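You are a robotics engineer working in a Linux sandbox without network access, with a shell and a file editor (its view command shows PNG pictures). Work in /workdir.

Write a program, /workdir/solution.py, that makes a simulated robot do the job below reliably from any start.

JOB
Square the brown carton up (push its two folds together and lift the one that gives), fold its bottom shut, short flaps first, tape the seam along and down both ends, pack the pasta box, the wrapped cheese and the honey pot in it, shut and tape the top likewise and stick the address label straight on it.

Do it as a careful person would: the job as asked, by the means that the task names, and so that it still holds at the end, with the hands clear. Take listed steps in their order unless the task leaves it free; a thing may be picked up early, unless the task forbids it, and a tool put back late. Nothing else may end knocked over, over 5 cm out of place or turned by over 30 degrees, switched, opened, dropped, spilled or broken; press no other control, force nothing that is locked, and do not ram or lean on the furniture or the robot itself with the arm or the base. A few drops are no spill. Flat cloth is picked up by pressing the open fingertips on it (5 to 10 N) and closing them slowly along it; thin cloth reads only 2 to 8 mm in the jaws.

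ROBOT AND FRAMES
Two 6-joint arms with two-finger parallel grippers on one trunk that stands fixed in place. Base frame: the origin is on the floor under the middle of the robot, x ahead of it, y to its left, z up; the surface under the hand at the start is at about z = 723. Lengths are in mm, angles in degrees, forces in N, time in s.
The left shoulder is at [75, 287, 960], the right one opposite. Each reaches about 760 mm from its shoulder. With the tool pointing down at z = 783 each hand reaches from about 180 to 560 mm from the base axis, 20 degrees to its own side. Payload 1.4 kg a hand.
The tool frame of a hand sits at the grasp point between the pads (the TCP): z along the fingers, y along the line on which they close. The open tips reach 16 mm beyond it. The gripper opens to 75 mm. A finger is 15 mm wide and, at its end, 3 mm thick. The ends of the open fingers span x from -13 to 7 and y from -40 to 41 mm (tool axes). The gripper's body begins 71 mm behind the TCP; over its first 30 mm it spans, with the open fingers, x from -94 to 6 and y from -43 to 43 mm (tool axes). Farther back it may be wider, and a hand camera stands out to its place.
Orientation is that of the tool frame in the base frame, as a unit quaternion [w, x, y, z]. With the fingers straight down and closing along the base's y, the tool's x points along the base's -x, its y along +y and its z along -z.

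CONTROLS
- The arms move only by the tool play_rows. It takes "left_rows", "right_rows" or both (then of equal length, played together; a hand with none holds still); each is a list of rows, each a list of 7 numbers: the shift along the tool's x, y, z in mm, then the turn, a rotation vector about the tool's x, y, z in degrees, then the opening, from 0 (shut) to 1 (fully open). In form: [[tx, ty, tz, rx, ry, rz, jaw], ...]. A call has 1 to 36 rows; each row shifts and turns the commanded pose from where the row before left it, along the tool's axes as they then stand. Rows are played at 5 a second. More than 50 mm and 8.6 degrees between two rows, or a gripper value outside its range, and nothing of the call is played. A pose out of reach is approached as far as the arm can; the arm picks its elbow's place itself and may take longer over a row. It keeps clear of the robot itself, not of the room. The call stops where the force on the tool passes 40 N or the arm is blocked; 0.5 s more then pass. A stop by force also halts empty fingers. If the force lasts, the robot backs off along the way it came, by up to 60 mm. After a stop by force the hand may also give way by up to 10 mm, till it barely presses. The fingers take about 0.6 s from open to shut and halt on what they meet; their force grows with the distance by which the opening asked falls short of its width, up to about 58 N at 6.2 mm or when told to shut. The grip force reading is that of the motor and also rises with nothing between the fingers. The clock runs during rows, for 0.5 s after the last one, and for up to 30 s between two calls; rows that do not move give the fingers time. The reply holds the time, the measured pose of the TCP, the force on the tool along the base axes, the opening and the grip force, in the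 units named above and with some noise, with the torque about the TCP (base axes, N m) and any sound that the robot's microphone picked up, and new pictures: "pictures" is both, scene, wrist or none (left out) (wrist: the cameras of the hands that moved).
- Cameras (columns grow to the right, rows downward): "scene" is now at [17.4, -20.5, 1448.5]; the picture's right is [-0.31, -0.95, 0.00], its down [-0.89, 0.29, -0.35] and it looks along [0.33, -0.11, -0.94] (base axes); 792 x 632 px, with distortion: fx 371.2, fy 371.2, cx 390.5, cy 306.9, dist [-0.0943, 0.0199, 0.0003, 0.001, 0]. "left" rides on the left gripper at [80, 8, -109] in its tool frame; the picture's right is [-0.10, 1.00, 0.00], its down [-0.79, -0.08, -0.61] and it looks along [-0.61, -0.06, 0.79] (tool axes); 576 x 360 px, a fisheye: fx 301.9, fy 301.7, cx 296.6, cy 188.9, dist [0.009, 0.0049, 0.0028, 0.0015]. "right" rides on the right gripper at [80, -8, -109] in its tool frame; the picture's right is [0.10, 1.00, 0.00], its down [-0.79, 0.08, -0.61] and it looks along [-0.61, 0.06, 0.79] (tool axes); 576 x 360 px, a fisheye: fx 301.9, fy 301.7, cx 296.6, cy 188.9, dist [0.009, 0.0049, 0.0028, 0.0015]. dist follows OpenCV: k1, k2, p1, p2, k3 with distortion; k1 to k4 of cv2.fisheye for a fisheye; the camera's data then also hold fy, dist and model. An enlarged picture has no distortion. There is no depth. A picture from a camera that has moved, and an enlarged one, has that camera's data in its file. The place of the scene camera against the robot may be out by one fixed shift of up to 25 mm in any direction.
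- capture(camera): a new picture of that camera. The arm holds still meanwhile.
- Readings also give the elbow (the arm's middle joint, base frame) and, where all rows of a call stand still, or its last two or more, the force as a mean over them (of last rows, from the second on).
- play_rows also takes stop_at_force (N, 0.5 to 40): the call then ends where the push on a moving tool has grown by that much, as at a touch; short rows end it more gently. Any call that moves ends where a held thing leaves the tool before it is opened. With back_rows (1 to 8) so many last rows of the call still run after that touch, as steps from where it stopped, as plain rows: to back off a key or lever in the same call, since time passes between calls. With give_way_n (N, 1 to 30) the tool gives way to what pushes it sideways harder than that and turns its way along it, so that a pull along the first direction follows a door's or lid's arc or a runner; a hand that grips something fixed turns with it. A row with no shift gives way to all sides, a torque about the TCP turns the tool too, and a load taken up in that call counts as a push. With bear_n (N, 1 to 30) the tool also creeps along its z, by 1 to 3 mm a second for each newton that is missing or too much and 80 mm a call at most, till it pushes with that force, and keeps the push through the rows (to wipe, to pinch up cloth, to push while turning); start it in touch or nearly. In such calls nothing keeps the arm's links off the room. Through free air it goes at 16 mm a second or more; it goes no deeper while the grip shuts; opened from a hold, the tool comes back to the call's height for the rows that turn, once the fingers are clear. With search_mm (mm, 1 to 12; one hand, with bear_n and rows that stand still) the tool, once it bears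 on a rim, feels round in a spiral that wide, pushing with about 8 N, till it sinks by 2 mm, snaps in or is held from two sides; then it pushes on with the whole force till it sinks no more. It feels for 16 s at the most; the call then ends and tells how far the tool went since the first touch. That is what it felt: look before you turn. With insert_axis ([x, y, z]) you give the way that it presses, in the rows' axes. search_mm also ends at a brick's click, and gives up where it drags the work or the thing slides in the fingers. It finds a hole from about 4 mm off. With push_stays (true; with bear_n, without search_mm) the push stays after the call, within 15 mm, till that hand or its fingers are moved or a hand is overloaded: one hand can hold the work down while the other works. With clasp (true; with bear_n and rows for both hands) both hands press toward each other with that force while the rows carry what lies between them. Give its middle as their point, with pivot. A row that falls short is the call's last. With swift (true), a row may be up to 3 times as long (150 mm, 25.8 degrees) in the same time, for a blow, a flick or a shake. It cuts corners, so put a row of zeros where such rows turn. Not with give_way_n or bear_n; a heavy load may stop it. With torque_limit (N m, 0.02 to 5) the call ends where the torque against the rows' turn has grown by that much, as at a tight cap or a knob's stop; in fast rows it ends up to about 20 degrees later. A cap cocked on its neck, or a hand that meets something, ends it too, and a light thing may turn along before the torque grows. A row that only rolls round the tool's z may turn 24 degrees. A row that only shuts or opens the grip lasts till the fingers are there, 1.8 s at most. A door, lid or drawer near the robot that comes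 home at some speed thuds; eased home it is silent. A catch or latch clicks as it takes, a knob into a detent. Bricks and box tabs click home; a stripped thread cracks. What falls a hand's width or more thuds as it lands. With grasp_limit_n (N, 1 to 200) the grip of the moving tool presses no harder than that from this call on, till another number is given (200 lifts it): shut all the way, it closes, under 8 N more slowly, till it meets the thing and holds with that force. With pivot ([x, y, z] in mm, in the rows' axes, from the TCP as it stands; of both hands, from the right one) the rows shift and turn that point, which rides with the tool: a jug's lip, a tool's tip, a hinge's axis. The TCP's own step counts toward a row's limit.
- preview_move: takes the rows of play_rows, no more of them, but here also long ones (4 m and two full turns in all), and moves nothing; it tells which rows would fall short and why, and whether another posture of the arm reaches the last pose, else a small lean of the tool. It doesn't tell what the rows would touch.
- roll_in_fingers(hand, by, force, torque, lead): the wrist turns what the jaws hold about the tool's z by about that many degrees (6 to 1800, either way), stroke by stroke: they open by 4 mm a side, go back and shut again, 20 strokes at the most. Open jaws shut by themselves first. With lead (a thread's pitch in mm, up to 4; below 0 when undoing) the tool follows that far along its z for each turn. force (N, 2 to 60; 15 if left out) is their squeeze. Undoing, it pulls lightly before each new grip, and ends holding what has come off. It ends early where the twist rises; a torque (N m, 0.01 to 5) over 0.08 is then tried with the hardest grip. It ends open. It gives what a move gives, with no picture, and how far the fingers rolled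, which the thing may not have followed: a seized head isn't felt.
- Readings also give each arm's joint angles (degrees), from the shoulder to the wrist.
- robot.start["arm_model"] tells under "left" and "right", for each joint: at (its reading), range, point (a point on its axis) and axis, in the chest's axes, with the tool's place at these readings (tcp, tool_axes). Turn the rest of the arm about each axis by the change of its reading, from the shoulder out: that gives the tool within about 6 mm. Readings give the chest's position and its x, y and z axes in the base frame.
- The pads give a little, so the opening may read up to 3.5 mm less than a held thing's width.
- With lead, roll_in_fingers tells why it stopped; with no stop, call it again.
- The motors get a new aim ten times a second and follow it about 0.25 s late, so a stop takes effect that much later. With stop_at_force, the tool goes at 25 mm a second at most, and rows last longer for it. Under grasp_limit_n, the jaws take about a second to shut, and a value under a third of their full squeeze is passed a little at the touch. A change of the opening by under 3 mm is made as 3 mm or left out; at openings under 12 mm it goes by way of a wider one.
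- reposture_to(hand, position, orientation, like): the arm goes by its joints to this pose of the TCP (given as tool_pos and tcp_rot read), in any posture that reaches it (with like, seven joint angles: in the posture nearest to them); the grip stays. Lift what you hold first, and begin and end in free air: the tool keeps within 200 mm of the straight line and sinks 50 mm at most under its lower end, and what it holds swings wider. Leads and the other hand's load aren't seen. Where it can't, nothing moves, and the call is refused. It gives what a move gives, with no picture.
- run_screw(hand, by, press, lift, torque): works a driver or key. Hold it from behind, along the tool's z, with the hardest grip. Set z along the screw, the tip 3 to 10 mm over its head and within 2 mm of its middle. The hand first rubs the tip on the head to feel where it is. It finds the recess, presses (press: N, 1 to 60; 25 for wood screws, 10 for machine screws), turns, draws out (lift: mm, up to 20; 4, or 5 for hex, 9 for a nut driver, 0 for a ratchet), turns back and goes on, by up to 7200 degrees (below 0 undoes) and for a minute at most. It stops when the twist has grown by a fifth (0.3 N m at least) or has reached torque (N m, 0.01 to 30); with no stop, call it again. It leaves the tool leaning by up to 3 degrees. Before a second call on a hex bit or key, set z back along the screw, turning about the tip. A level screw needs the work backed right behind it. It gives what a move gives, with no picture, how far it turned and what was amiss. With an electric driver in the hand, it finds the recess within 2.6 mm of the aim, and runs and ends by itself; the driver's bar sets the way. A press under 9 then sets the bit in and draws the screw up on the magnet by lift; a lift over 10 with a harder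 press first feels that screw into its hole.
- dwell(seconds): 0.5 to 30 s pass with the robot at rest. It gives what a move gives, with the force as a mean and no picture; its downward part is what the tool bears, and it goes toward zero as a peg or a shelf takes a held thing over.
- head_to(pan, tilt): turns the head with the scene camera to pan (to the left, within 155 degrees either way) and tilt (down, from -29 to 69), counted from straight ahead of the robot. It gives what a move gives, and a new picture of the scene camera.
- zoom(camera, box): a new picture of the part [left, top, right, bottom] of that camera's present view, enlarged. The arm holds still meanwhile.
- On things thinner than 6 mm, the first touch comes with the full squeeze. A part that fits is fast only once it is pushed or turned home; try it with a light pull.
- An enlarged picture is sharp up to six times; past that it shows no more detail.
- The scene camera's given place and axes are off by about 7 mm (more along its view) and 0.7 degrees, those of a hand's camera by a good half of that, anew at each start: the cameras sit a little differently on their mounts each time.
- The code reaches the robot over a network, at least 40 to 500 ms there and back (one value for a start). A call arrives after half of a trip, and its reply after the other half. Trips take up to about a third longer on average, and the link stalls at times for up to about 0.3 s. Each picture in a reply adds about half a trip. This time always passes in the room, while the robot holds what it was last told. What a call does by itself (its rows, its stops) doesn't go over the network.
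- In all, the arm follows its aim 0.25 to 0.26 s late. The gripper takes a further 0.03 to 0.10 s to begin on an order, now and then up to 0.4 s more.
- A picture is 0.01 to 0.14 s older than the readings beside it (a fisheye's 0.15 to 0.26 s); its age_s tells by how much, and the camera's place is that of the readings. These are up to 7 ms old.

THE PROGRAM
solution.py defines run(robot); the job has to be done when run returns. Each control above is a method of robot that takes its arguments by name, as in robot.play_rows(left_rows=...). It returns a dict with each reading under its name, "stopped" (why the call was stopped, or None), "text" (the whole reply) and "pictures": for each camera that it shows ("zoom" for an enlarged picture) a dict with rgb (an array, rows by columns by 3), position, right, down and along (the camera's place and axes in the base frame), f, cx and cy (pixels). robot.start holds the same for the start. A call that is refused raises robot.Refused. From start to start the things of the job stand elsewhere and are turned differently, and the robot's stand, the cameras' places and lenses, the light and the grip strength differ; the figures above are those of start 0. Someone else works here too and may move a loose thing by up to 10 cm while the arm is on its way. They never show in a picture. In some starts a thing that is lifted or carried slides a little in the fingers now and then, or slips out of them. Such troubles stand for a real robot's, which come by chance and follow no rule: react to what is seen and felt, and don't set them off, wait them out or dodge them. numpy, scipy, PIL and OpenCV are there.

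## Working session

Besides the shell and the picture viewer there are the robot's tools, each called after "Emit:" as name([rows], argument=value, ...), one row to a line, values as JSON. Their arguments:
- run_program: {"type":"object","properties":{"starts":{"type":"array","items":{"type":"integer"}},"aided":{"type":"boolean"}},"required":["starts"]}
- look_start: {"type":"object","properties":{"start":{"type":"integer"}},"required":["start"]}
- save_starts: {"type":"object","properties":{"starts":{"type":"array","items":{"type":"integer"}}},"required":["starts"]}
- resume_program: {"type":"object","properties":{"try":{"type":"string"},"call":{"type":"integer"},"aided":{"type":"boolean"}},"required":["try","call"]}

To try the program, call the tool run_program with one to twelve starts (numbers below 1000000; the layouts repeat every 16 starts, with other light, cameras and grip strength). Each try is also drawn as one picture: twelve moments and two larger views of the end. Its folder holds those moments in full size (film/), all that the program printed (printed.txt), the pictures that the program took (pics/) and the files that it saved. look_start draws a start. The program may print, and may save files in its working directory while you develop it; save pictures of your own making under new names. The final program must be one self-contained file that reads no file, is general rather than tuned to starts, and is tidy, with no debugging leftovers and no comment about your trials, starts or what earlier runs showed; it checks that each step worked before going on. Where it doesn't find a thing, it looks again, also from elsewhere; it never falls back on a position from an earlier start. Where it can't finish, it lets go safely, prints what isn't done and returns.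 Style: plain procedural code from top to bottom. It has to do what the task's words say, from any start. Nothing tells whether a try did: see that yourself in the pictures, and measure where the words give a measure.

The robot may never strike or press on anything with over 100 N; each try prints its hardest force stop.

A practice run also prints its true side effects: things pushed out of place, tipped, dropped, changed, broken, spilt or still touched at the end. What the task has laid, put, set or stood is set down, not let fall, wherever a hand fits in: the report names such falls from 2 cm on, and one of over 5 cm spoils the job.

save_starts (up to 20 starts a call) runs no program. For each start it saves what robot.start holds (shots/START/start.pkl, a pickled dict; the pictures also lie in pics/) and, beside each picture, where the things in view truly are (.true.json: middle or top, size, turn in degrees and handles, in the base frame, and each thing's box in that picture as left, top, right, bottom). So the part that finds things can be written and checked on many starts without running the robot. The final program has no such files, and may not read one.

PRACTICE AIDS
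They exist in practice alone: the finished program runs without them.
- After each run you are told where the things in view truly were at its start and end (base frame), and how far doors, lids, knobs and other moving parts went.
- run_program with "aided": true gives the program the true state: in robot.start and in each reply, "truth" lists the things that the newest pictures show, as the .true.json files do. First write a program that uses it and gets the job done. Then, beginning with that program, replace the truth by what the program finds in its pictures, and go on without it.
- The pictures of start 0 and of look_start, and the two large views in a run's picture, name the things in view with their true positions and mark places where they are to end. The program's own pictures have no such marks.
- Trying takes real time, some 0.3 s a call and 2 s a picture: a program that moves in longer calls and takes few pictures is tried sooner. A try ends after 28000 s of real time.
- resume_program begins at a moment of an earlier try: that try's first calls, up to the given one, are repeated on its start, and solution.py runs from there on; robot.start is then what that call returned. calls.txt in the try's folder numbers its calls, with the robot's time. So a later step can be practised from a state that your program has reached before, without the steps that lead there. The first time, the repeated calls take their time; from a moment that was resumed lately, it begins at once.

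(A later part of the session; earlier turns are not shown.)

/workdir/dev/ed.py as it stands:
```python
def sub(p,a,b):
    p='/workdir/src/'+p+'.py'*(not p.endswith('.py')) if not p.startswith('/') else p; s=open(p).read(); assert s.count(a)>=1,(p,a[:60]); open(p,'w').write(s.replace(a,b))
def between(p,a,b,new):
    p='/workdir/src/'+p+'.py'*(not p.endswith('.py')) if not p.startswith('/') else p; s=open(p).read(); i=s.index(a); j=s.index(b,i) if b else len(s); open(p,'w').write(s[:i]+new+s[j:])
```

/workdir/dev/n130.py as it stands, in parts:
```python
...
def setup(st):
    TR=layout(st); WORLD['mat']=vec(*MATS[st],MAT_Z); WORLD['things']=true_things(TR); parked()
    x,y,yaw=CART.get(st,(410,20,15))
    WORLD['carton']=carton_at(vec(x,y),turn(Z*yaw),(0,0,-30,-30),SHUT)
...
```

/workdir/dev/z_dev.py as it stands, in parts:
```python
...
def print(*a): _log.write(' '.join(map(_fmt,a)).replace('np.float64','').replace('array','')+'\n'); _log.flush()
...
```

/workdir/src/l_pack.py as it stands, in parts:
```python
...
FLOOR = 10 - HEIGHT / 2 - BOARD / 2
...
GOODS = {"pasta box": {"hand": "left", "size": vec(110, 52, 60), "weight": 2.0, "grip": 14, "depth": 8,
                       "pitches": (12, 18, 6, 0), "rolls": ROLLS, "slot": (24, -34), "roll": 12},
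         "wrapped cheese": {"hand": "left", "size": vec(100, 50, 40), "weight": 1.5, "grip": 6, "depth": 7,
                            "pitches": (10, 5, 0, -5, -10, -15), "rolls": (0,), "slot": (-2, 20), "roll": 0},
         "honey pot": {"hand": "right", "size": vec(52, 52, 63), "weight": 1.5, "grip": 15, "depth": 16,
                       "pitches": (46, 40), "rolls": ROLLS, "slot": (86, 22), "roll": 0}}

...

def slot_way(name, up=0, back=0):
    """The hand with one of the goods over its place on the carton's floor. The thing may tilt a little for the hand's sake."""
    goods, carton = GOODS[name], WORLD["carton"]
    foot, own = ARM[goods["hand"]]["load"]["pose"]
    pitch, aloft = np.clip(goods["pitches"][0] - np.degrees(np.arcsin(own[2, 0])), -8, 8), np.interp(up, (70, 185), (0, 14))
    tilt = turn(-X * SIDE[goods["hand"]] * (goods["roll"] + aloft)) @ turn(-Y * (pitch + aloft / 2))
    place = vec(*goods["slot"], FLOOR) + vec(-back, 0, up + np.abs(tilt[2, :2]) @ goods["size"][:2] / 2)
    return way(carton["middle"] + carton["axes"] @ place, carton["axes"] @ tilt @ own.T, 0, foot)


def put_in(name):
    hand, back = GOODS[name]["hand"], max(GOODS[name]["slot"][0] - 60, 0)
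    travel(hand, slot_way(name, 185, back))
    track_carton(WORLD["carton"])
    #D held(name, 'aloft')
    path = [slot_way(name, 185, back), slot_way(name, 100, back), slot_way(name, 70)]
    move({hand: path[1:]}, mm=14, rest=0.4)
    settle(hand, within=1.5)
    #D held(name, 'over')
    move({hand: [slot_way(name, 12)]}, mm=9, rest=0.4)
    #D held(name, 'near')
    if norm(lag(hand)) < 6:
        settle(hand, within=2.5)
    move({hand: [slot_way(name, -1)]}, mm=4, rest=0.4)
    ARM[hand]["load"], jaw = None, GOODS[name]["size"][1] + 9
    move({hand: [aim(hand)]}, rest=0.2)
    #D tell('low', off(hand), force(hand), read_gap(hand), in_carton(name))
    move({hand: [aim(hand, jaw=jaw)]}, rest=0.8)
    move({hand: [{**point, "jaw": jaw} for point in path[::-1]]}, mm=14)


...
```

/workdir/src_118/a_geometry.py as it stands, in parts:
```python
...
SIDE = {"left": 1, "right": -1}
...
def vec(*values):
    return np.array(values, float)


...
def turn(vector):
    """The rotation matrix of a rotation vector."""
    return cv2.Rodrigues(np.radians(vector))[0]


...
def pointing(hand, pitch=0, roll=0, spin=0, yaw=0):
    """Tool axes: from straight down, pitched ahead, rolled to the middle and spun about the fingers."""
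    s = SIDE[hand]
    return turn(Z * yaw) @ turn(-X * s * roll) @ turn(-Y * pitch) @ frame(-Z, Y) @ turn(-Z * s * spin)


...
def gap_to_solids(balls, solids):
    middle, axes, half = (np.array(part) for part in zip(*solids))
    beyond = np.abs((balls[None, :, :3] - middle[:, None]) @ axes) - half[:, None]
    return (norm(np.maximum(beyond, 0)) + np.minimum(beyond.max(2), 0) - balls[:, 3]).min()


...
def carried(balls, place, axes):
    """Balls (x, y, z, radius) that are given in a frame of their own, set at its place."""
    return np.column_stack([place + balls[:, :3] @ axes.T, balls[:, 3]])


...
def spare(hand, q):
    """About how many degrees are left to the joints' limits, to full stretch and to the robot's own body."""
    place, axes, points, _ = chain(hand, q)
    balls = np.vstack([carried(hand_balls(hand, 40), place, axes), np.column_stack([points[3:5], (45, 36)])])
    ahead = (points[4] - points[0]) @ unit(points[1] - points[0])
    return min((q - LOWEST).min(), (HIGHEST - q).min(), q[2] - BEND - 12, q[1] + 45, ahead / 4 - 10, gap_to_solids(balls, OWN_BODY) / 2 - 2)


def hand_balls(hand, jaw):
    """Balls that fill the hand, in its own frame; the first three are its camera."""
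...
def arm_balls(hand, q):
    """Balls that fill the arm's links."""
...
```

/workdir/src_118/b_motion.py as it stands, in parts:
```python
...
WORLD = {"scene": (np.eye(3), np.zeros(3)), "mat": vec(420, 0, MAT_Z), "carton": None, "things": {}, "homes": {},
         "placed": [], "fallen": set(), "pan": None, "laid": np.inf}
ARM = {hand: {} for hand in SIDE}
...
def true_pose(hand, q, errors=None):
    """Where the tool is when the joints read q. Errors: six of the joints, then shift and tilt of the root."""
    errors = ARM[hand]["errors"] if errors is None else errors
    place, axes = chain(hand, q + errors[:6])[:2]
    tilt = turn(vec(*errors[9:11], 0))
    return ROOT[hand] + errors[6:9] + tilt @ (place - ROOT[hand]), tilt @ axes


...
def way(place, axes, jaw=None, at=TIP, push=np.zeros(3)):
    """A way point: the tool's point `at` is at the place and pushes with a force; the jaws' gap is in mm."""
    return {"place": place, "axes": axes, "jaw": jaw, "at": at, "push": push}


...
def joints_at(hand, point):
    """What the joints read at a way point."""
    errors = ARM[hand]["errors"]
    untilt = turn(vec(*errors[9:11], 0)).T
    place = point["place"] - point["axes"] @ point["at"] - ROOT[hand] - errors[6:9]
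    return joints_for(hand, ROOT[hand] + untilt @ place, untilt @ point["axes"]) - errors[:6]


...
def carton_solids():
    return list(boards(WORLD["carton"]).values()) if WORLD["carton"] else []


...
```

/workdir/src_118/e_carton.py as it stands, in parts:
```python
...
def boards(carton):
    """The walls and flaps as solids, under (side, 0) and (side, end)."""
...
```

```bash
cd /workdir && python3 - <<'EOF'
exec(open('dev/ed.py').read())
between('l_pack','def slot_way','def put_in','''def slot_way(name, up=0, back=0):
    """The hand with one of the goods over its place on the carton's floor.

    The thing may tilt a little for the hand's sake. If the wrist still leans ahead, the place moves back from the far flap.
    """
    goods, carton = GOODS[name], WORLD["carton"]
    foot, own = ARM[goods["hand"]]["load"]["pose"]
    lean = goods["pitches"][0] - np.degrees(np.arcsin(own[2, 0]))
    pitch, aloft = np.clip(lean, -8, 8), np.interp(up, (70, 185), (0, 14))
    tilt = turn(-X * SIDE[goods["hand"]] * (goods["roll"] + aloft)) @ turn(-Y * (pitch + aloft / 2))
    place = vec(*goods["slot"], FLOOR) + vec(1.1 * (pitch - lean) - back, 0, up + np.abs(tilt[2, :2]) @ goods["size"][:2] / 2)
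    return way(carton["middle"] + carton["axes"] @ place, carton["axes"] @ tilt @ own.T, 0, foot)


''')
sub('l_pack','"slot": (86, 22)','"slot": (92, 22)')
EOF
cat > dev/n133.py <<'EOF'
exec(open('/workdir/dev/n130.py').read())
for st in (0,13,3):
  setup(st); B=boards(WORLD['carton'])
  for name,g in GOODS.items():
    h=g['hand']
    for pitch in g['pitches']:
        own=pointing(h,pitch).T; foot=own@vec(0,0,g['depth']-g['size'][2])
        ARM[h]['load']={'name':name,'weight':1.5,'middle':foot,'balls':np.zeros((0,4)),'pose':(foot,own)}
        back=max(g['slot'][0]-60,0); pts=[slot_way(name,u,b) for u,b in ((185,back),(100,back),(70,0),(12,0),(-1,0))]; Q=[joints_at(h,p) for p in pts]
        print(st,name[:5],pitch,((pts[-1]['place']-WORLD['carton']['middle'])@WORLD['carton']['axes']).round(),'spare',[round(spare(h,q)) for q in Q],'hand',[round(gap_to_solids(carried(hand_balls(h,59),*true_pose(h,q)),carton_solids())) for q in Q],'arm',[round(gap_to_solids(arm_balls(h,q),carton_solids())) for q in Q])
EOF
python3 dev/n133.py; python3 dev/mk.py last=pack
```

```text
0 pasta 12 [ 24. -34. -39.] spare [44, 41, 39, 50, 51] hand [107, 50, 27, 13, 13] arm [209, 145, 112, 61, 51]
0 pasta 18 [ 24. -34. -33.] spare [45, 40, 38, 48, 49] hand [100, 51, 27, 12, 12] arm [204, 144, 115, 62, 52]
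0 pasta 6 [ 24. -34. -33.] spare [43, 41, 39, 50, 52] hand [114, 52, 33, 8, 8] arm [213, 152, 119, 69, 59]
0 pasta 0 [ 20. -34. -31.] spare [40, 37, 35, 45, 48] hand [116, 53, 33, 11, 9] arm [215, 149, 115, 64, 53]
0 wrapp 10 [ -2.  20. -44.] spare [34, 34, 33, 43, 45] hand [75, 33, 18, -9, -9] arm [201, 131, 96, 55, 48]
0 wrapp 5 [ -2.  20. -40.] spare [33, 33, 32, 42, 45] hand [77, 35, 21, -12, -12] arm [204, 135, 101, 60, 53]
0 wrapp 0 [ -4.  20. -37.] spare [31, 31, 30, 40, 42] hand [78, 37, 24, -12, -12] arm [206, 135, 101, 58, 52]
0 wrapp -5 [-10.  20. -37.] spare [27, 27, 26, 36, 38] hand [78, 36, 24, -8, -8] arm [206, 126, 91, 47, 40]
0 wrapp -10 [-15.  20. -37.] spare [23, 22, 21, 31, 33] hand [78, 36, 24, -2, -2] arm [204, 117, 80, 36, 29]
0 wrapp -15 [-21.  20. -37.] spare [19, 18, 17, 27, 28] hand [78, 36, 24, 6, 3] arm [201, 106, 69, 24, 17]
0 honey 46 [ 92.  22. -44.] spare [58, 65, 67, 67, 67] hand [55, 9, 14, 5, 2] arm [176, 113, 104, 70, 63]
0 honey 40 [ 92.  22. -41.] spare [57, 63, 67, 67, 67] hand [55, 4, 19, 6, 2] arm [176, 113, 106, 71, 65]
13 pasta 12 [ 24. -34. -39.] spare [46, 46, 45, 56, 58] hand [107, 50, 27, 13, 13] arm [209, 144, 110, 58, 48]
13 pasta 18 [ 24. -34. -33.] spare [47, 45, 44, 54, 57] hand [100, 51, 27, 12, 12] arm [204, 144, 114, 60, 49]
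13 pasta 6 [ 24. -34. -33.] spare [45, 46, 45, 56, 58] hand [114, 52, 33, 8, 8] arm [209, 151, 117, 66, 56]
13 pasta 0 [ 20. -34. -31.] spare [41, 41, 41, 51, 54] hand [116, 53, 33, 11, 9] arm [208, 147, 113, 61, 50]
13 wrapp 10 [ -2.  20. -44.] spare [37, 40, 40, 50, 50] hand [75, 33, 18, -9, -9] arm [201, 129, 94, 51, 44]
13 wrapp 5 [ -2.  20. -40.] spare [37, 39, 39, 49, 48] hand [77, 35, 21, -12, -12] arm [204, 134, 99, 56, 49]
13 wrapp 0 [ -4.  20. -37.] spare [34, 37, 37, 48, 49] hand [78, 37, 24, -12, -12] arm [206, 133, 98, 55, 47]
13 wrapp -5 [-10.  20. -37.] spare [30, 32, 32, 43, 45] hand [78, 36, 24, -8, -8] arm [206, 124, 88, 43, 36]
13 wrapp -10 [-15.  20. -37.] spare [25, 28, 28, 38, 40] hand [78, 36, 24, -2, -2] arm [204, 114, 78, 32, 24]
13 wrapp -15 [-21.  20. -37.] spare [20, 23, 23, 33, 35] hand [78, 36, 24, 6, 3] arm [201, 104, 66, 20, 12]
13 honey 46 [ 92.  22. -44.] spare [66, 62, 55, 58, 59] hand [55, 9, 14, 5, 2] arm [176, 113, 104, 67, 58]
13 honey 40 [ 92.  22. -41.] spare [65, 60, 56, 60, 60] hand [55, 4, 19, 6, 2] arm [176, 113, 106, 68, 59]
3 pasta 12 [ 24. -34. -39.] spare [45, 44, 42, 53, 55] hand [107, 50, 27, 13, 13] arm [209, 145, 111, 60, 49]
3 pasta 18 [ 24. -34. -33.] spare [46, 43, 40, 51, 53] hand [100, 51, 27, 12, 12] arm [204, 144, 114, 61, 50]
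3 pasta 6 [ 24. -34. -33.] spare [44, 43, 42, 52, 55] hand [114, 52, 33, 8, 8] arm [213, 152, 118, 67, 57]
3 pasta 0 [ 20. -34. -31.] spare [40, 39, 38, 48, 50] hand [116, 53, 33, 11, 9] arm [215, 148, 115, 63, 52]
3 wrapp 10 [ -2.  20. -44.] spare [36, 37, 36, 46, 48] hand [75, 33, 18, -9, -9] arm [201, 130, 95, 53, 46]
3 wrapp 5 [ -2.  20. -40.] spare [35, 36, 36, 46, 48] hand [77, 35, 21, -12, -12] arm [204, 135, 100, 58, 51]
3 wrapp 0 [ -4.  20. -37.] spare [33, 34, 33, 44, 46] hand [78, 37, 24, -12, -12] arm [206, 134, 100, 57, 50]
3 wrapp -5 [-10.  20. -37.] spare [28, 29, 29, 39, 41] hand [78, 36, 24, -8, -8] arm [206, 125, 90, 46, 38]
3 wrapp -10 [-15.  20. -37.] spare [24, 25, 24, 34, 36] hand [78, 36, 24, -2, -2] arm [204, 116, 79, 34, 27]
3 wrapp -15 [-21.  20. -37.] spare [19, 20, 19, 29, 31] hand [78, 36, 24, 6, 3] arm [201, 105, 68, 22, 15]
3 honey 46 [ 92.  22. -44.] spare [66, 63, 50, 54, 54] hand [55, 9, 14, 5, 1] arm [176, 113, 104, 70, 63]
3 honey 40 [ 92.  22. -41.] spare [67, 64, 52, 55, 56] hand [55, 4, 19, 6, 2] arm [176, 113, 106, 71, 65]
```

Emit:
run_program(starts=[32,144,128,7,14,13,3], aided=true)

```text
start 32: the program ran to its end; ended at 1152 s after 589 calls; force stops 0; side effects: none; picture: runs/122_start32/film.png
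truly, at the start (base frame, mm): brown carton middle [355.0, -35.0, 725.0], turned -90.0 degrees; pasta box middle [340.0, 210.0, 750.0], turned -87.0 degrees; brown carton inside top [310.0, -35.0, 806.0], turned -90.0 degrees; wrapped cheese middle [230.0, 200.0, 740.0], turned -147.0 degrees; honey pot middle [317.0, -559.0, 751.0], turned -86.0 degrees; address label middle [480.0, 200.0, 795.0], turned -90.0 degrees; brown carton back wall middle [355.0, -195.0, 734.0], turned to 178.0 degrees (shut 90.0, open 0.0); brown carton back bottom flap middle [264.0, -195.0, 734.0], turned to 0.0 degrees (shut 90.0, open 0.0); brown carton front bottom flap middle [264.0, -35.0, 725.0], turned to 0.0 degrees (shut 90.0, open 0.0); brown carton left bottom flap middle [268.0, 5.0, 731.0], turned to 0.0 degrees (shut 90.0, open 0.0); brown carton left wall middle [355.0, 5.0, 731.0], turned to 2.0 degrees (shut 90.0, open 0.0); brown carton back top flap middle [446.0, -195.0, 734.0], turned to 0.0 degrees (shut 90.0, open 0.0); brown carton front top flap middle [446.0, -35.0, 725.0], turned to 0.0 degrees (shut 90.0, open 0.0); brown carton left top flap middle [442.0, 5.0, 731.0], turned to 0.0 degrees (shut 90.0, open 0.0); label feeder middle [506.0, 200.0, 757.0], turned -90.0 degrees; red tape gun middle [358.0, -420.0, 749.0], turned 0.0 degrees
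truly, at the end (base frame, mm): brown carton middle [389.0, 57.0, 775.0], turned 10.0 degrees; pasta box middle [430.0, -74.0, 759.0], turned 10.0 degrees; brown carton inside top [404.0, -23.0, 731.0], turned 10.0 degrees; wrapped cheese middle [377.0, -8.0, 750.0], turned -170.0 degrees; honey pot middle [487.0, 13.0, 762.0], turned -75.0 degrees; address label middle [480.0, 200.0, 795.0], turned -90.0 degrees; red tape gun middle [371.0, -422.0, 749.0], turned 0.0 degrees; carton leaflet middle [649.0, -425.0, 853.0], turned -90.0 degrees; brown carton back top flap middle [421.0, -124.0, 862.0], turned to -29.1 degrees (shut 90.0, open 0.0)
truly, parts that move: brown carton back wall turns from 90 (shut) to 0 (open) degrees: 178 at the start, 45.1 to 178 on the way, 89.5 at the end; brown carton back bottom flap turns from 90 (shut) to 0 (open) degrees: 0 at the start, -4.9 to 90.9 on the way, 90.4 at the end; brown carton front bottom flap turns from 90 (shut) to 0 (open) degrees: 0 at the start, 0 to 91.2 on the way, 90.4 at the end; brown carton left bottom flap turns from 90 (shut) to 0 (open) degrees: 0 at the start, -1.5 to 162 on the way, 90.1 at the end; brown carton left wall turns from 90 (shut) to 0 (open) degrees: 2 at the start, 2 to 134.9 on the way, 90.5 at the end; brown carton back top flap turns from 90 (shut) to 0 (open) degrees: 0 at the start, -52.8 to 7.3 on the way, -29.1 at the end; brown carton front top flap turns from 90 (shut) to 0 (open) degrees: 0 at the start, -50.3 to 4.8 on the way, -27.7 at the end; brown carton left top flap turns from 90 (shut) to 0 (open) degrees: 0 at the start, -0.1 to 1 on the way, -0.1 at the end

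start 144: the program ran to its end; ended at 1049 s after 464 calls; force stops 0; side effects: none; picture: runs/122_start144/film.png
truly, at the start (base frame, mm): brown carton middle [355.0, -35.0, 725.0], turned -90.0 degrees; pasta box middle [340.0, 210.0, 750.0], turned -87.0 degrees; brown carton inside top [310.0, -35.0, 806.0], turned -90.0 degrees; wrapped cheese middle [230.0, 200.0, 740.0], turned -147.0 degrees; honey pot middle [317.0, -559.0, 751.0], turned -86.0 degrees; address label middle [480.0, 200.0, 795.0], turned -90.0 degrees; brown carton left bottom flap middle [268.0, 5.0, 731.0], turned to 0.0 degrees (shut 90.0, open 0.0); brown carton left wall middle [355.0, 5.0, 731.0], turned to 2.0 degrees (shut 90.0, open 0.0); brown carton back bottom flap middle [264.0, -195.0, 734.0], turned to 0.0 degrees (shut 90.0, open 0.0); brown carton back wall middle [355.0, -195.0, 734.0], turned to 178.0 degrees (shut 90.0, open 0.0); label feeder middle [506.0, 200.0, 757.0], turned -90.0 degrees; brown carton front bottom flap middle [264.0, -35.0, 725.0], turned to 0.0 degrees (shut 90.0, open 0.0); brown carton left top flap middle [442.0, 5.0, 731.0], turned to 0.0 degrees (shut 90.0, open 0.0); brown carton back top flap middle [446.0, -195.0, 734.0], turned to 0.0 degrees (shut 90.0, open 0.0); brown carton front top flap middle [446.0, -35.0, 725.0], turned to 0.0 degrees (shut 90.0, open 0.0); red tape gun middle [358.0, -420.0, 749.0], turned 0.0 degrees
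truly, at the end (base frame, mm): brown carton middle [389.0, 52.0, 775.0], turned 11.0 degrees; pasta box middle [434.0, -77.0, 759.0], turned 11.0 degrees; brown carton inside top [404.0, -28.0, 731.0], turned 11.0 degrees; wrapped cheese middle [378.0, -11.0, 749.0], turned -169.0 degrees; honey pot middle [487.0, 8.0, 762.0], turned -75.0 degrees; address label middle [480.0, 200.0, 795.0], turned -90.0 degrees; red tape gun middle [363.0, -422.0, 749.0], turned 0.0 degrees; carton leaflet middle [652.0, -426.0, 853.0], turned -91.0 degrees; brown carton back top flap middle [420.0, -128.0, 862.0], turned to -29.1 degrees (shut 90.0, open 0.0)
truly, parts that move: brown carton left bottom flap turns from 90 (shut) to 0 (open) degrees: 0 at the start, 0 to 160.8 on the way, 90 at the end; brown carton left wall turns from 90 (shut) to 0 (open) degrees: 2 at the start, 2 to 135 on the way, 90.7 at the end; brown carton back bottom flap turns from 90 (shut) to 0 (open) degrees: 0 at the start, -5.6 to 90.9 on the way, 90.3 at the end; brown carton back wall turns from 90 (shut) to 0 (open) degrees: 178 at the start, 45 to 178 on the way, 89.3 at the end; brown carton front bottom flap turns from 90 (shut) to 0 (open) degrees: 0 at the start, 0 to 90.9 on the way, 90.3 at the end; brown carton left top flap turns from 90 (shut) to 0 (open) degrees: 0 at the start, 0 to 1.3 on the way, 0.3 at the end; brown carton back top flap turns from 90 (shut) to 0 (open) degrees: 0 at the start, -52.8 to 5.9 on the way, -29.1 at the end; brown carton front top flap turns from 90 (shut) to 0 (open) degrees: 0 at the start, -54.4 to 2.1 on the way, -30.3 at the end

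start 128: the program ran to its end; ended at 1013 s after 464 calls; force stops 0; side effects: none; picture: runs/122_start128/film.png
truly, at the start (base frame, mm): brown carton middle [355.0, -35.0, 725.0], turned -90.0 degrees; pasta box middle [340.0, 210.0, 750.0], turned -87.0 degrees; brown carton inside top [310.0, -35.0, 806.0], turned -90.0 degrees; wrapped cheese middle [230.0, 200.0, 740.0], turned -147.0 degrees; honey pot middle [317.0, -559.0, 751.0], turned -86.0 degrees; address label middle [480.0, 200.0, 795.0], turned -90.0 degrees; brown carton back bottom flap middle [264.0, -195.0, 734.0], turned to 0.0 degrees (shut 90.0, open 0.0); brown carton back wall middle [355.0, -195.0, 734.0], turned to 178.0 degrees (shut 90.0, open 0.0); brown carton front bottom flap middle [264.0, -35.0, 725.0], turned to 0.0 degrees (shut 90.0, open 0.0); brown carton left bottom flap middle [268.0, 5.0, 731.0], turned to 0.0 degrees (shut 90.0, open 0.0); brown carton left wall middle [355.0, 5.0, 731.0], turned to 2.0 degrees (shut 90.0, open 0.0); brown carton back top flap middle [446.0, -195.0, 734.0], turned to 0.0 degrees (shut 90.0, open 0.0); brown carton front top flap middle [446.0, -35.0, 725.0], turned to 0.0 degrees (shut 90.0, open 0.0); brown carton left top flap middle [442.0, 5.0, 731.0], turned to 0.0 degrees (shut 90.0, open 0.0); red tape gun middle [358.0, -420.0, 749.0], turned 0.0 degrees; label feeder middle [506.0, 200.0, 757.0], turned -90.0 degrees
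truly, at the end (base frame, mm): brown carton middle [384.0, 56.0, 775.0], turned 13.0 degrees; pasta box middle [434.0, -71.0, 760.0], turned 14.0 degrees; brown carton inside top [403.0, -24.0, 731.0], turned 13.0 degrees; wrapped cheese middle [373.0, -7.0, 749.0], turned -167.0 degrees; honey pot middle [479.0, 17.0, 762.0], turned -71.0 degrees; address label middle [480.0, 200.0, 795.0], turned -90.0 degrees; red tape gun middle [358.0, -422.0, 749.0], turned 0.0 degrees; carton leaflet middle [649.0, -425.0, 853.0], turned -90.0 degrees; brown carton back top flap middle [419.0, -124.0, 862.0], turned to -28.5 degrees (shut 90.0, open 0.0)
truly, parts that move: brown carton back bottom flap turns from 90 (shut) to 0 (open) degrees: 0 at the start, -5.8 to 90.6 on the way, 90.2 at the end; brown carton back wall turns from 90 (shut) to 0 (open) degrees: 178 at the start, 45 to 178 on the way, 87.7 at the end; brown carton front bottom flap turns from 90 (shut) to 0 (open) degrees: 0 at the start, 0 to 90.5 on the way, 90.2 at the end; brown carton left bottom flap turns from 90 (shut) to 0 (open) degrees: 0 at the start, 0 to 164 on the way, 90 at the end; brown carton left wall turns from 90 (shut) to 0 (open) degrees: 2 at the start, 2 to 135 on the way, 92.3 at the end; brown carton back top flap turns from 90 (shut) to 0 (open) degrees: 0 at the start, -51.8 to 8.1 on the way, -28.5 at the end; brown carton front top flap turns from 90 (shut) to 0 (open) degrees: 0 at the start, -51.4 to 4.6 on the way, -28.5 at the end; brown carton left top flap turns from 90 (shut) to 0 (open) degrees: 0 at the start, 0 to 1.2 on the way, 1.2 at the end

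start 7: the program ran to its end; ended at 1240 s after 517 calls; force stops 0; side effects: none; picture: runs/122_start7/film.png
truly, at the start (base frame, mm): brown carton middle [317.0, 16.0, 725.0], turned -84.0 degrees; pasta box middle [403.0, 271.0, 750.0], turned 16.0 degrees; brown carton inside top [273.0, 11.0, 806.0], turned -84.0 degrees; wrapped cheese middle [271.0, 322.0, 740.0], turned -164.0 degrees; honey pot middle [339.0, -452.0, 751.0], turned 59.0 degrees; address label middle [564.0, 333.0, 795.0], turned -112.0 degrees; brown carton back wall middle [334.0, -143.0, 734.0], turned to 178.0 degrees (shut 90.0, open 0.0); brown carton back bottom flap middle [243.0, -153.0, 734.0], turned to 0.0 degrees (shut 90.0, open 0.0); brown carton back top flap middle [425.0, -133.0, 734.0], turned to 0.0 degrees (shut 90.0, open 0.0); brown carton left top flap middle [400.0, 65.0, 731.0], turned to 0.0 degrees (shut 90.0, open 0.0); brown carton left wall middle [313.0, 56.0, 731.0], turned to 2.0 degrees (shut 90.0, open 0.0); brown carton front bottom flap middle [226.0, 6.0, 725.0], turned to 0.0 degrees (shut 90.0, open 0.0); brown carton front top flap middle [408.0, 26.0, 725.0], turned to 0.0 degrees (shut 90.0, open 0.0); brown carton left bottom flap middle [226.0, 47.0, 731.0], turned to 0.0 degrees (shut 90.0, open 0.0); red tape gun middle [408.0, -320.0, 749.0], turned 0.0 degrees; label feeder middle [588.0, 324.0, 757.0], turned -112.0 degrees
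truly, at the end (base frame, mm): brown carton middle [390.0, 109.0, 775.0], turned 15.0 degrees; pasta box middle [442.0, -18.0, 759.0], turned 15.0 degrees; brown carton inside top [411.0, 30.0, 731.0], turned 15.0 degrees; wrapped cheese middle [393.0, 48.0, 749.0], turned -165.0 degrees; honey pot middle [494.0, 74.0, 762.0], turned -141.0 degrees; address label middle [564.0, 333.0, 795.0], turned -112.0 degrees; red tape gun middle [410.0, -313.0, 749.0], turned -4.0 degrees; label feeder middle [588.0, 324.0, 757.0], turned -112.0 degrees; brown carton front top flap middle [385.0, 128.0, 862.0], turned to -29.2 degrees (shut 90.0, open 0.0)
truly, parts that move: brown carton back wall turns from 90 (shut) to 0 (open) degrees: 178 at the start, 45 to 178 on the way, 90.3 at the end; brown carton back bottom flap turns from 90 (shut) to 0 (open) degrees: 0 at the start, -6.1 to 90.9 on the way, 90.3 at the end; brown carton back top flap turns from 90 (shut) to 0 (open) degrees: 0 at the start, -49.8 to 6.1 on the way, -27.1 at the end; brown carton left top flap turns from 90 (shut) to 0 (open) degrees: 0 at the start, -0.9 to 4.1 on the way, -0.9 at the end; brown carton left wall turns from 90 (shut) to 0 (open) degrees: 2 at the start, 2 to 135 on the way, 89.7 at the end; brown carton front bottom flap turns from 90 (shut) to 0 (open) degrees: 0 at the start, 0 to 91 on the way, 90.3 at the end; brown carton front top flap turns from 90 (shut) to 0 (open) degrees: 0 at the start, -52.5 to 14.3 on the way, -29.2 at the end; brown carton left bottom flap turns from 90 (shut) to 0 (open) degrees: 0 at the start, 0 to 161.3 on the way, 90 at the end

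start 14: the program ran to its end; ended at 1088 s after 458 calls; force stops 0; side effects: none; picture: runs/122_start14/film.png
truly, at the start (base frame, mm): brown carton middle [405.0, 65.0, 725.0], turned -90.0 degrees; pasta box middle [424.0, 338.0, 750.0], turned 160.0 degrees; brown carton inside top [360.0, 65.0, 806.0], turned -90.0 degrees; wrapped cheese middle [283.0, 407.0, 740.0], turned 38.0 degrees; honey pot middle [325.0, -448.0, 751.0], turned -25.0 degrees; address label middle [530.0, 300.0, 795.0], turned -90.0 degrees; brown carton back bottom flap middle [314.0, -95.0, 734.0], turned to 0.0 degrees (shut 90.0, open 0.0); brown carton front bottom flap middle [314.0, 65.0, 725.0], turned to 0.0 degrees (shut 90.0, open 0.0); brown carton back wall middle [405.0, -95.0, 734.0], turned to 178.0 degrees (shut 90.0, open 0.0); brown carton left bottom flap middle [318.0, 105.0, 731.0], turned to 0.0 degrees (shut 90.0, open 0.0); brown carton left wall middle [405.0, 105.0, 731.0], turned to 2.0 degrees (shut 90.0, open 0.0); brown carton back top flap middle [496.0, -95.0, 734.0], turned to 0.0 degrees (shut 90.0, open 0.0); brown carton front top flap middle [496.0, 65.0, 725.0], turned to 0.0 degrees (shut 90.0, open 0.0); label feeder middle [556.0, 300.0, 757.0], turned -90.0 degrees; brown carton left top flap middle [492.0, 105.0, 731.0], turned to 0.0 degrees (shut 90.0, open 0.0); red tape gun middle [408.0, -320.0, 749.0], turned 0.0 degrees
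truly, at the end (base frame, mm): brown carton middle [387.0, 110.0, 775.0], turned 15.0 degrees; pasta box middle [440.0, -16.0, 759.0], turned -165.0 degrees; brown carton inside top [408.0, 32.0, 731.0], turned 15.0 degrees; wrapped cheese middle [399.0, 51.0, 750.0], turned 15.0 degrees; honey pot middle [490.0, 77.0, 762.0], turned -25.0 degrees; address label middle [530.0, 300.0, 795.0], turned -90.0 degrees; red tape gun middle [412.0, -321.0, 749.0], turned -1.0 degrees; label feeder middle [556.0, 300.0, 757.0], turned -90.0 degrees; brown carton front top flap middle [382.0, 128.0, 862.0], turned to -26.9 degrees (shut 90.0, open 0.0)
truly, parts that move: brown carton back bottom flap turns from 90 (shut) to 0 (open) degrees: 0 at the start, -5.5 to 90.8 on the way, 90.3 at the end; brown carton front bottom flap turns from 90 (shut) to 0 (open) degrees: 0 at the start, 0 to 90.9 on the way, 90.3 at the end; brown carton back wall turns from 90 (shut) to 0 (open) degrees: 178 at the start, 45 to 178 on the way, 90.2 at the end; brown carton left bottom flap turns from 90 (shut) to 0 (open) degrees: 0 at the start, 0 to 159.9 on the way, 90 at the end; brown carton left wall turns from 90 (shut) to 0 (open) degrees: 2 at the start, 2 to 135 on the way, 89.8 at the end; brown carton back top flap turns from 90 (shut) to 0 (open) degrees: 0 at the start, -51.3 to 7.5 on the way, -28.1 at the end; brown carton front top flap turns from 90 (shut) to 0 (open) degrees: 0 at the start, -48.8 to 2.2 on the way, -26.9 at the end; brown carton left top flap turns from 90 (shut) to 0 (open) degrees: 0 at the start, -4.2 to 0.1 on the way, -1.5 at the end

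start 13: the program ran to its end; ended at 1004 s after 476 calls; force stops 0; side effects: none; picture: runs/122_start13/film.png
truly, at the start (base frame, mm): pasta box middle [471.0, 286.0, 750.0], turned 88.0 degrees; brown carton inside top [410.0, 65.0, 806.0], turned -90.0 degrees; wrapped cheese middle [341.0, 289.0, 740.0], turned 23.0 degrees; honey pot middle [375.0, -431.0, 751.0], turned 39.0 degrees; address label middle [580.0, 300.0, 795.0], turned -90.0 degrees; brown carton back bottom flap middle [364.0, -95.0, 734.0], turned to 0.0 degrees (shut 90.0, open 0.0); brown carton left bottom flap middle [368.0, 105.0, 731.0], turned to 0.0 degrees (shut 90.0, open 0.0); brown carton front bottom flap middle [364.0, 65.0, 725.0], turned to 0.0 degrees (shut 90.0, open 0.0); brown carton left wall middle [455.0, 105.0, 731.0], turned to 2.0 degrees (shut 90.0, open 0.0); brown carton back wall middle [455.0, -95.0, 734.0], turned to 178.0 degrees (shut 90.0, open 0.0); brown carton left top flap middle [542.0, 105.0, 731.0], turned to 0.0 degrees (shut 90.0, open 0.0); label feeder middle [606.0, 300.0, 757.0], turned -90.0 degrees; brown carton front top flap middle [546.0, 65.0, 725.0], turned to 0.0 degrees (shut 90.0, open 0.0); brown carton back top flap middle [546.0, -95.0, 734.0], turned to 0.0 degrees (shut 90.0, open 0.0); red tape gun middle [458.0, -320.0, 749.0], turned 0.0 degrees
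truly, at the end (base frame, mm): brown carton middle [378.0, 112.0, 775.0], turned 11.0 degrees; pasta box middle [416.0, -19.0, 759.0], turned 11.0 degrees; brown carton inside top [394.0, 32.0, 731.0], turned 11.0 degrees; wrapped cheese middle [386.0, 51.0, 750.0], turned 11.0 degrees; honey pot middle [477.0, 71.0, 762.0], turned 56.0 degrees; address label middle [580.0, 300.0, 795.0], turned -90.0 degrees; red tape gun middle [459.0, -319.0, 749.0], turned -1.0 degrees; brown carton front top flap middle [374.0, 131.0, 862.0], turned to -28.2 degrees (shut 90.0, open 0.0); label feeder middle [606.0, 300.0, 757.0], turned -90.0 degrees
truly, parts that move: brown carton back bottom flap turns from 90 (shut) to 0 (open) degrees: 0 at the start, -6.3 to 90.8 on the way, 90.3 at the end; brown carton left bottom flap turns from 90 (shut) to 0 (open) degrees: 0 at the start, 0 to 162.5 on the way, 90.1 at the end; brown carton front bottom flap turns from 90 (shut) to 0 (open) degrees: 0 at the start, 0 to 90.8 on the way, 90.3 at the end; brown carton left wall turns from 90 (shut) to 0 (open) degrees: 2 at the start, 2 to 135 on the way, 91.1 at the end; brown carton back wall turns from 90 (shut) to 0 (open) degrees: 178 at the start, 45 to 178 on the way, 88.9 at the end; brown carton left top flap turns from 90 (shut) to 0 (open) degrees: 0 at the start, -6.6 to 0.4 on the way, -1.3 at the end; brown carton front top flap turns from 90 (shut) to 0 (open) degrees: 0 at the start, -51.2 to 1.7 on the way, -28.2 at the end; brown carton back top flap turns from 90 (shut) to 0 (open) degrees: 0 at the start, -51.9 to 6.1 on the way, -28.3 at the end

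start 3: the program ran to its end; ended at 976 s after 460 calls; force stops 0; side effects: none; picture: runs/122_start3/film.png
truly, at the start (base frame, mm): pasta box middle [571.0, 416.0, 750.0], turned 106.0 degrees; brown carton inside top [462.0, 145.0, 806.0], turned -100.0 degrees; wrapped cheese middle [368.0, 443.0, 740.0], turned 52.0 degrees; honey pot middle [415.0, -389.0, 751.0], turned -172.0 degrees; address label middle [760.0, 306.0, 795.0], turned -84.0 degrees; brown carton back bottom flap middle [388.0, -4.0, 734.0], turned to 0.0 degrees (shut 90.0, open 0.0); brown carton left bottom flap middle [428.0, 192.0, 731.0], turned to 0.0 degrees (shut 90.0, open 0.0); brown carton back wall middle [478.0, -20.0, 734.0], turned to 178.0 degrees (shut 90.0, open 0.0); brown carton front bottom flap middle [417.0, 153.0, 725.0], turned to 0.0 degrees (shut 90.0, open 0.0); brown carton left wall middle [514.0, 176.0, 731.0], turned to 2.0 degrees (shut 90.0, open 0.0); brown carton back top flap middle [568.0, -37.0, 734.0], turned to 0.0 degrees (shut 90.0, open 0.0); red tape gun middle [524.0, -251.0, 749.0], turned -4.0 degrees; brown carton front top flap middle [596.0, 121.0, 725.0], turned to 0.0 degrees (shut 90.0, open 0.0); brown carton left top flap middle [600.0, 161.0, 731.0], turned to 0.0 degrees (shut 90.0, open 0.0)
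truly, at the end (base frame, mm): brown carton middle [403.0, 106.0, 775.0], turned 17.0 degrees; pasta box middle [464.0, -17.0, 760.0], turned 17.0 degrees; brown carton inside top [427.0, 28.0, 731.0], turned 17.0 degrees; wrapped cheese middle [416.0, 48.0, 750.0], turned 16.0 degrees; honey pot middle [506.0, 76.0, 762.0], turned -154.0 degrees; brown carton front top flap middle [398.0, 124.0, 862.0], turned to -26.8 degrees (shut 90.0, open 0.0); red tape gun middle [528.0, -252.0, 749.0], turned -4.0 degrees
truly, parts that move: brown carton back bottom flap turns from 90 (shut) to 0 (open) degrees: 0 at the start, -4.3 to 90.6 on the way, 90.3 at the end; brown carton left bottom flap turns from 90 (shut) to 0 (open) degrees: 0 at the start, 0 to 163 on the way, 90 at the end; brown carton back wall turns from 90 (shut) to 0 (open) degrees: 178 at the start, 45 to 178 on the way, 88.5 at the end; brown carton front bottom flap turns from 90 (shut) to 0 (open) degrees: 0 at the start, 0 to 90.7 on the way, 90.3 at the end; brown carton left wall turns from 90 (shut) to 0 (open) degrees: 2 at the start, 2 to 135 on the way, 91.5 at the end; brown carton back top flap turns from 90 (shut) to 0 (open) degrees: 0 at the start, -50.8 to 6.9 on the way, -27.6 at the end; brown carton front top flap turns from 90 (shut) to 0 (open) degrees: 0 at the start, -48.7 to 2.2 on the way, -26.8 at the end; brown carton left top flap turns from 90 (shut) to 0 (open) degrees: 0 at the start, -1.5 to 1.3 on the way, -1.5 at the end
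```

```bash
cd /workdir; for s in 32 144 128 7 14 13 3; do echo == $s; grep -h "RETRY\|TEXT" runs/122_start$s/log.txt | cut -c1-150; awk '/grasp wrapped/{on=1} on' runs/122_start$s/log.txt | grep "grasp\|low\|inside" | sed 's/ | \[.*//' | cut -c1-120; done
```

```text
== 32
  TEXT 251 heard: snap
  TEXT 293 heard: snap
  TEXT 403 heard: snap
  grasp wrapped cheese 32.7 -15 0 4.3
  low #542 [ 0. -0. -0.] [-7.  6.  1.] 50.0 ('true', ([-25.,  19., -18.]), 0, 6)
  inside wrapped cheese [-24.6  19.4 -43. ] 0.7 0.61 0.61 72 ('true', ([-23.,  20., -24.]), 0, 4)
  grasp honey pot 0 46 0 31.9
  low #581 [-0. -1. -1.] [2. 1. 3.] 51.3 ('true', ([ 89.,  21., -14.]), -85, 1)
  inside honey pot [ 87.7  20.9 -43. ] -10.2 0.69 0.55 67 ('true', ([ 89.,  21., -14.]), -85, 0)
== 144
  TEXT 282 heard: snap
  grasp wrapped cheese 33.1 -15 0 4.8
  low #418 [ 0.  1. -2.] [ 2. -2.  1.] 49.9 ('true', ([-26.,  20., -20.]), 0, 6)
  inside wrapped cheese [-23.1  20.8 -43. ] 0.4 0.63 0.81 74 ('true', ([-21.,  22., -26.]), 1, 3)
  grasp honey pot 0 46 0 31.8
  low #456 [-1. -1. -1.] [-5. -4.  4.] 51.5 ('true', ([ 89.,  21., -14.]), -85, 1)
  inside honey pot [ 89.2  20.6 -43. ] -10.5 0.68 0.85 67 ('true', ([ 89.,  21., -14.]), -85, 0)
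== 128
  TEXT 278 heard: snap
  grasp wrapped cheese 32.6 -15 0 5.9
  low #416 [-1.  1.  0.] [-2.  2.  2.] 50.0 ('true', ([-25.,  23., -20.]), -1, 7)
  inside wrapped cheese [-23.8  22.3 -43. ] 0.9 0.66 0.78 71 ('true', ([-22.,  23., -26.]), 0, 3)
  grasp honey pot 0 46 0 31.9
  low #456 [ 1. -1.  2.] [-6. -6.  2.] 51.2 ('true', ([ 87.,  22., -14.]), -84, 1)
  inside honey pot [ 85.2  22.  -43. ] -12.7 0.69 0.87 67 ('true', ([ 87.,  22., -14.]), -84, 0)
== 7
  TEXT 278 heard: snap
  TEXT 439 heard: thud | stopped in row 4 (right hand): the held thing left the tool; the commanded pose is now the measured one
RETRY pack 440 the right hand has lost its hold
  grasp wrapped cheese 15.6 -5 0 6.4
  low #417 [-1.  1. -1.] [-6.  5.  1.] 49.9 ('true', ([-15.,  23., -20.]), 0, 7)
  inside wrapped cheese [-14.   22.4 -43. ] 0.0 0.64 0.73 82 ('true', ([-13.,  22., -26.]), 0, 3)
  grasp honey pot 15 46 0 22.2
  inside honey pot [ 55.7  -5.9 -43. ] -14.8 0.23 0.19 67 ('true', ([ -65., -433.,  -30.]), -50, 90)
  grasp honey pot 15 46 0 25.2
  low #509 [ 0. -1. -0.] [-8. -8.  2.] 51.5 ('true', ([ 92.,  21., -14.]), 24, 1)
  inside honey pot [ 90.7  21.7 -43. ] -14.8 0.64 0.75 67 ('true', ([ 92.,  21., -14.]), 24, 0)
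== 14
  TEXT 280 heard: snap
  grasp wrapped cheese 37.6 10 0 9.5
  low #413 [ 1. -1.  0.] [-6.  5.  0.] 50.1 ('true', ([ -4.,  21., -24.]), 0, 0)
  inside wrapped cheese [ -4.1  20.4 -43. ] -0.8 0.63 0.60 82 ('true', ([ -4.,  21., -26.]), 0, 0)
  grasp honey pot 15 46 0 19.2
  low #450 [-0. -1. -2.] [-5. -6.  5.] 51.5 ('true', ([ 91.,  23., -14.]), -40, 1)
  inside honey pot [ 89.4  22.7 -43. ] -14.5 0.62 0.67 67 ('true', ([ 91.,  23., -14.]), -40, 0)
== 13
  TEXT 272 heard: snap
  grasp wrapped cheese 22.7 10 0 30.3
  low #430 [ 1. -0.  0.] [ 0. -1.  4.] 49.8 ('true', ([ -2.,  20., -24.]), 0, 1)
  inside wrapped cheese [ -2.4  19.8 -43. ] -0.5 0.65 0.66 82 ('true', ([ -2.,  20., -24.]), 0, 0)
  grasp honey pot 0 46 0 22.8
  low #468 [ 1. -0. -2.] [-5. -6.  0.] 51.3 ('true', ([ 91.,  23., -14.]), 46, 0)
  inside honey pot [ 90.2  22.7 -43. ] -10.4 0.67 0.66 67 ('true', ([ 91.,  23., -14.]), 45, 0)
== 3
  TEXT 275 heard: snap
  grasp wrapped cheese 51.1 10 0 48.2
  low #414 [ 0. -0.  1.] [ 4. -1.  6.] 49.9 ('true', ([ -2.,  23., -26.]), -1, 0)
  inside wrapped cheese [ -3.7  21.3 -43. ] 0.1 0.63 0.82 82 ('true', ([ -2.,  23., -26.]), -1, 0)
  grasp honey pot 0 46 0 16.9
  low #452 [3. 1. 2.] [1. 2. 6.] 51.2 ('true', ([ 92.,  23., -14.]), 9, 0)
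  inside honey pot [ 89.8  23.2 -43. ] -16.0 0.66 0.70 66 ('true', ([ 92.,  23., -14.]), 9, 0)
```

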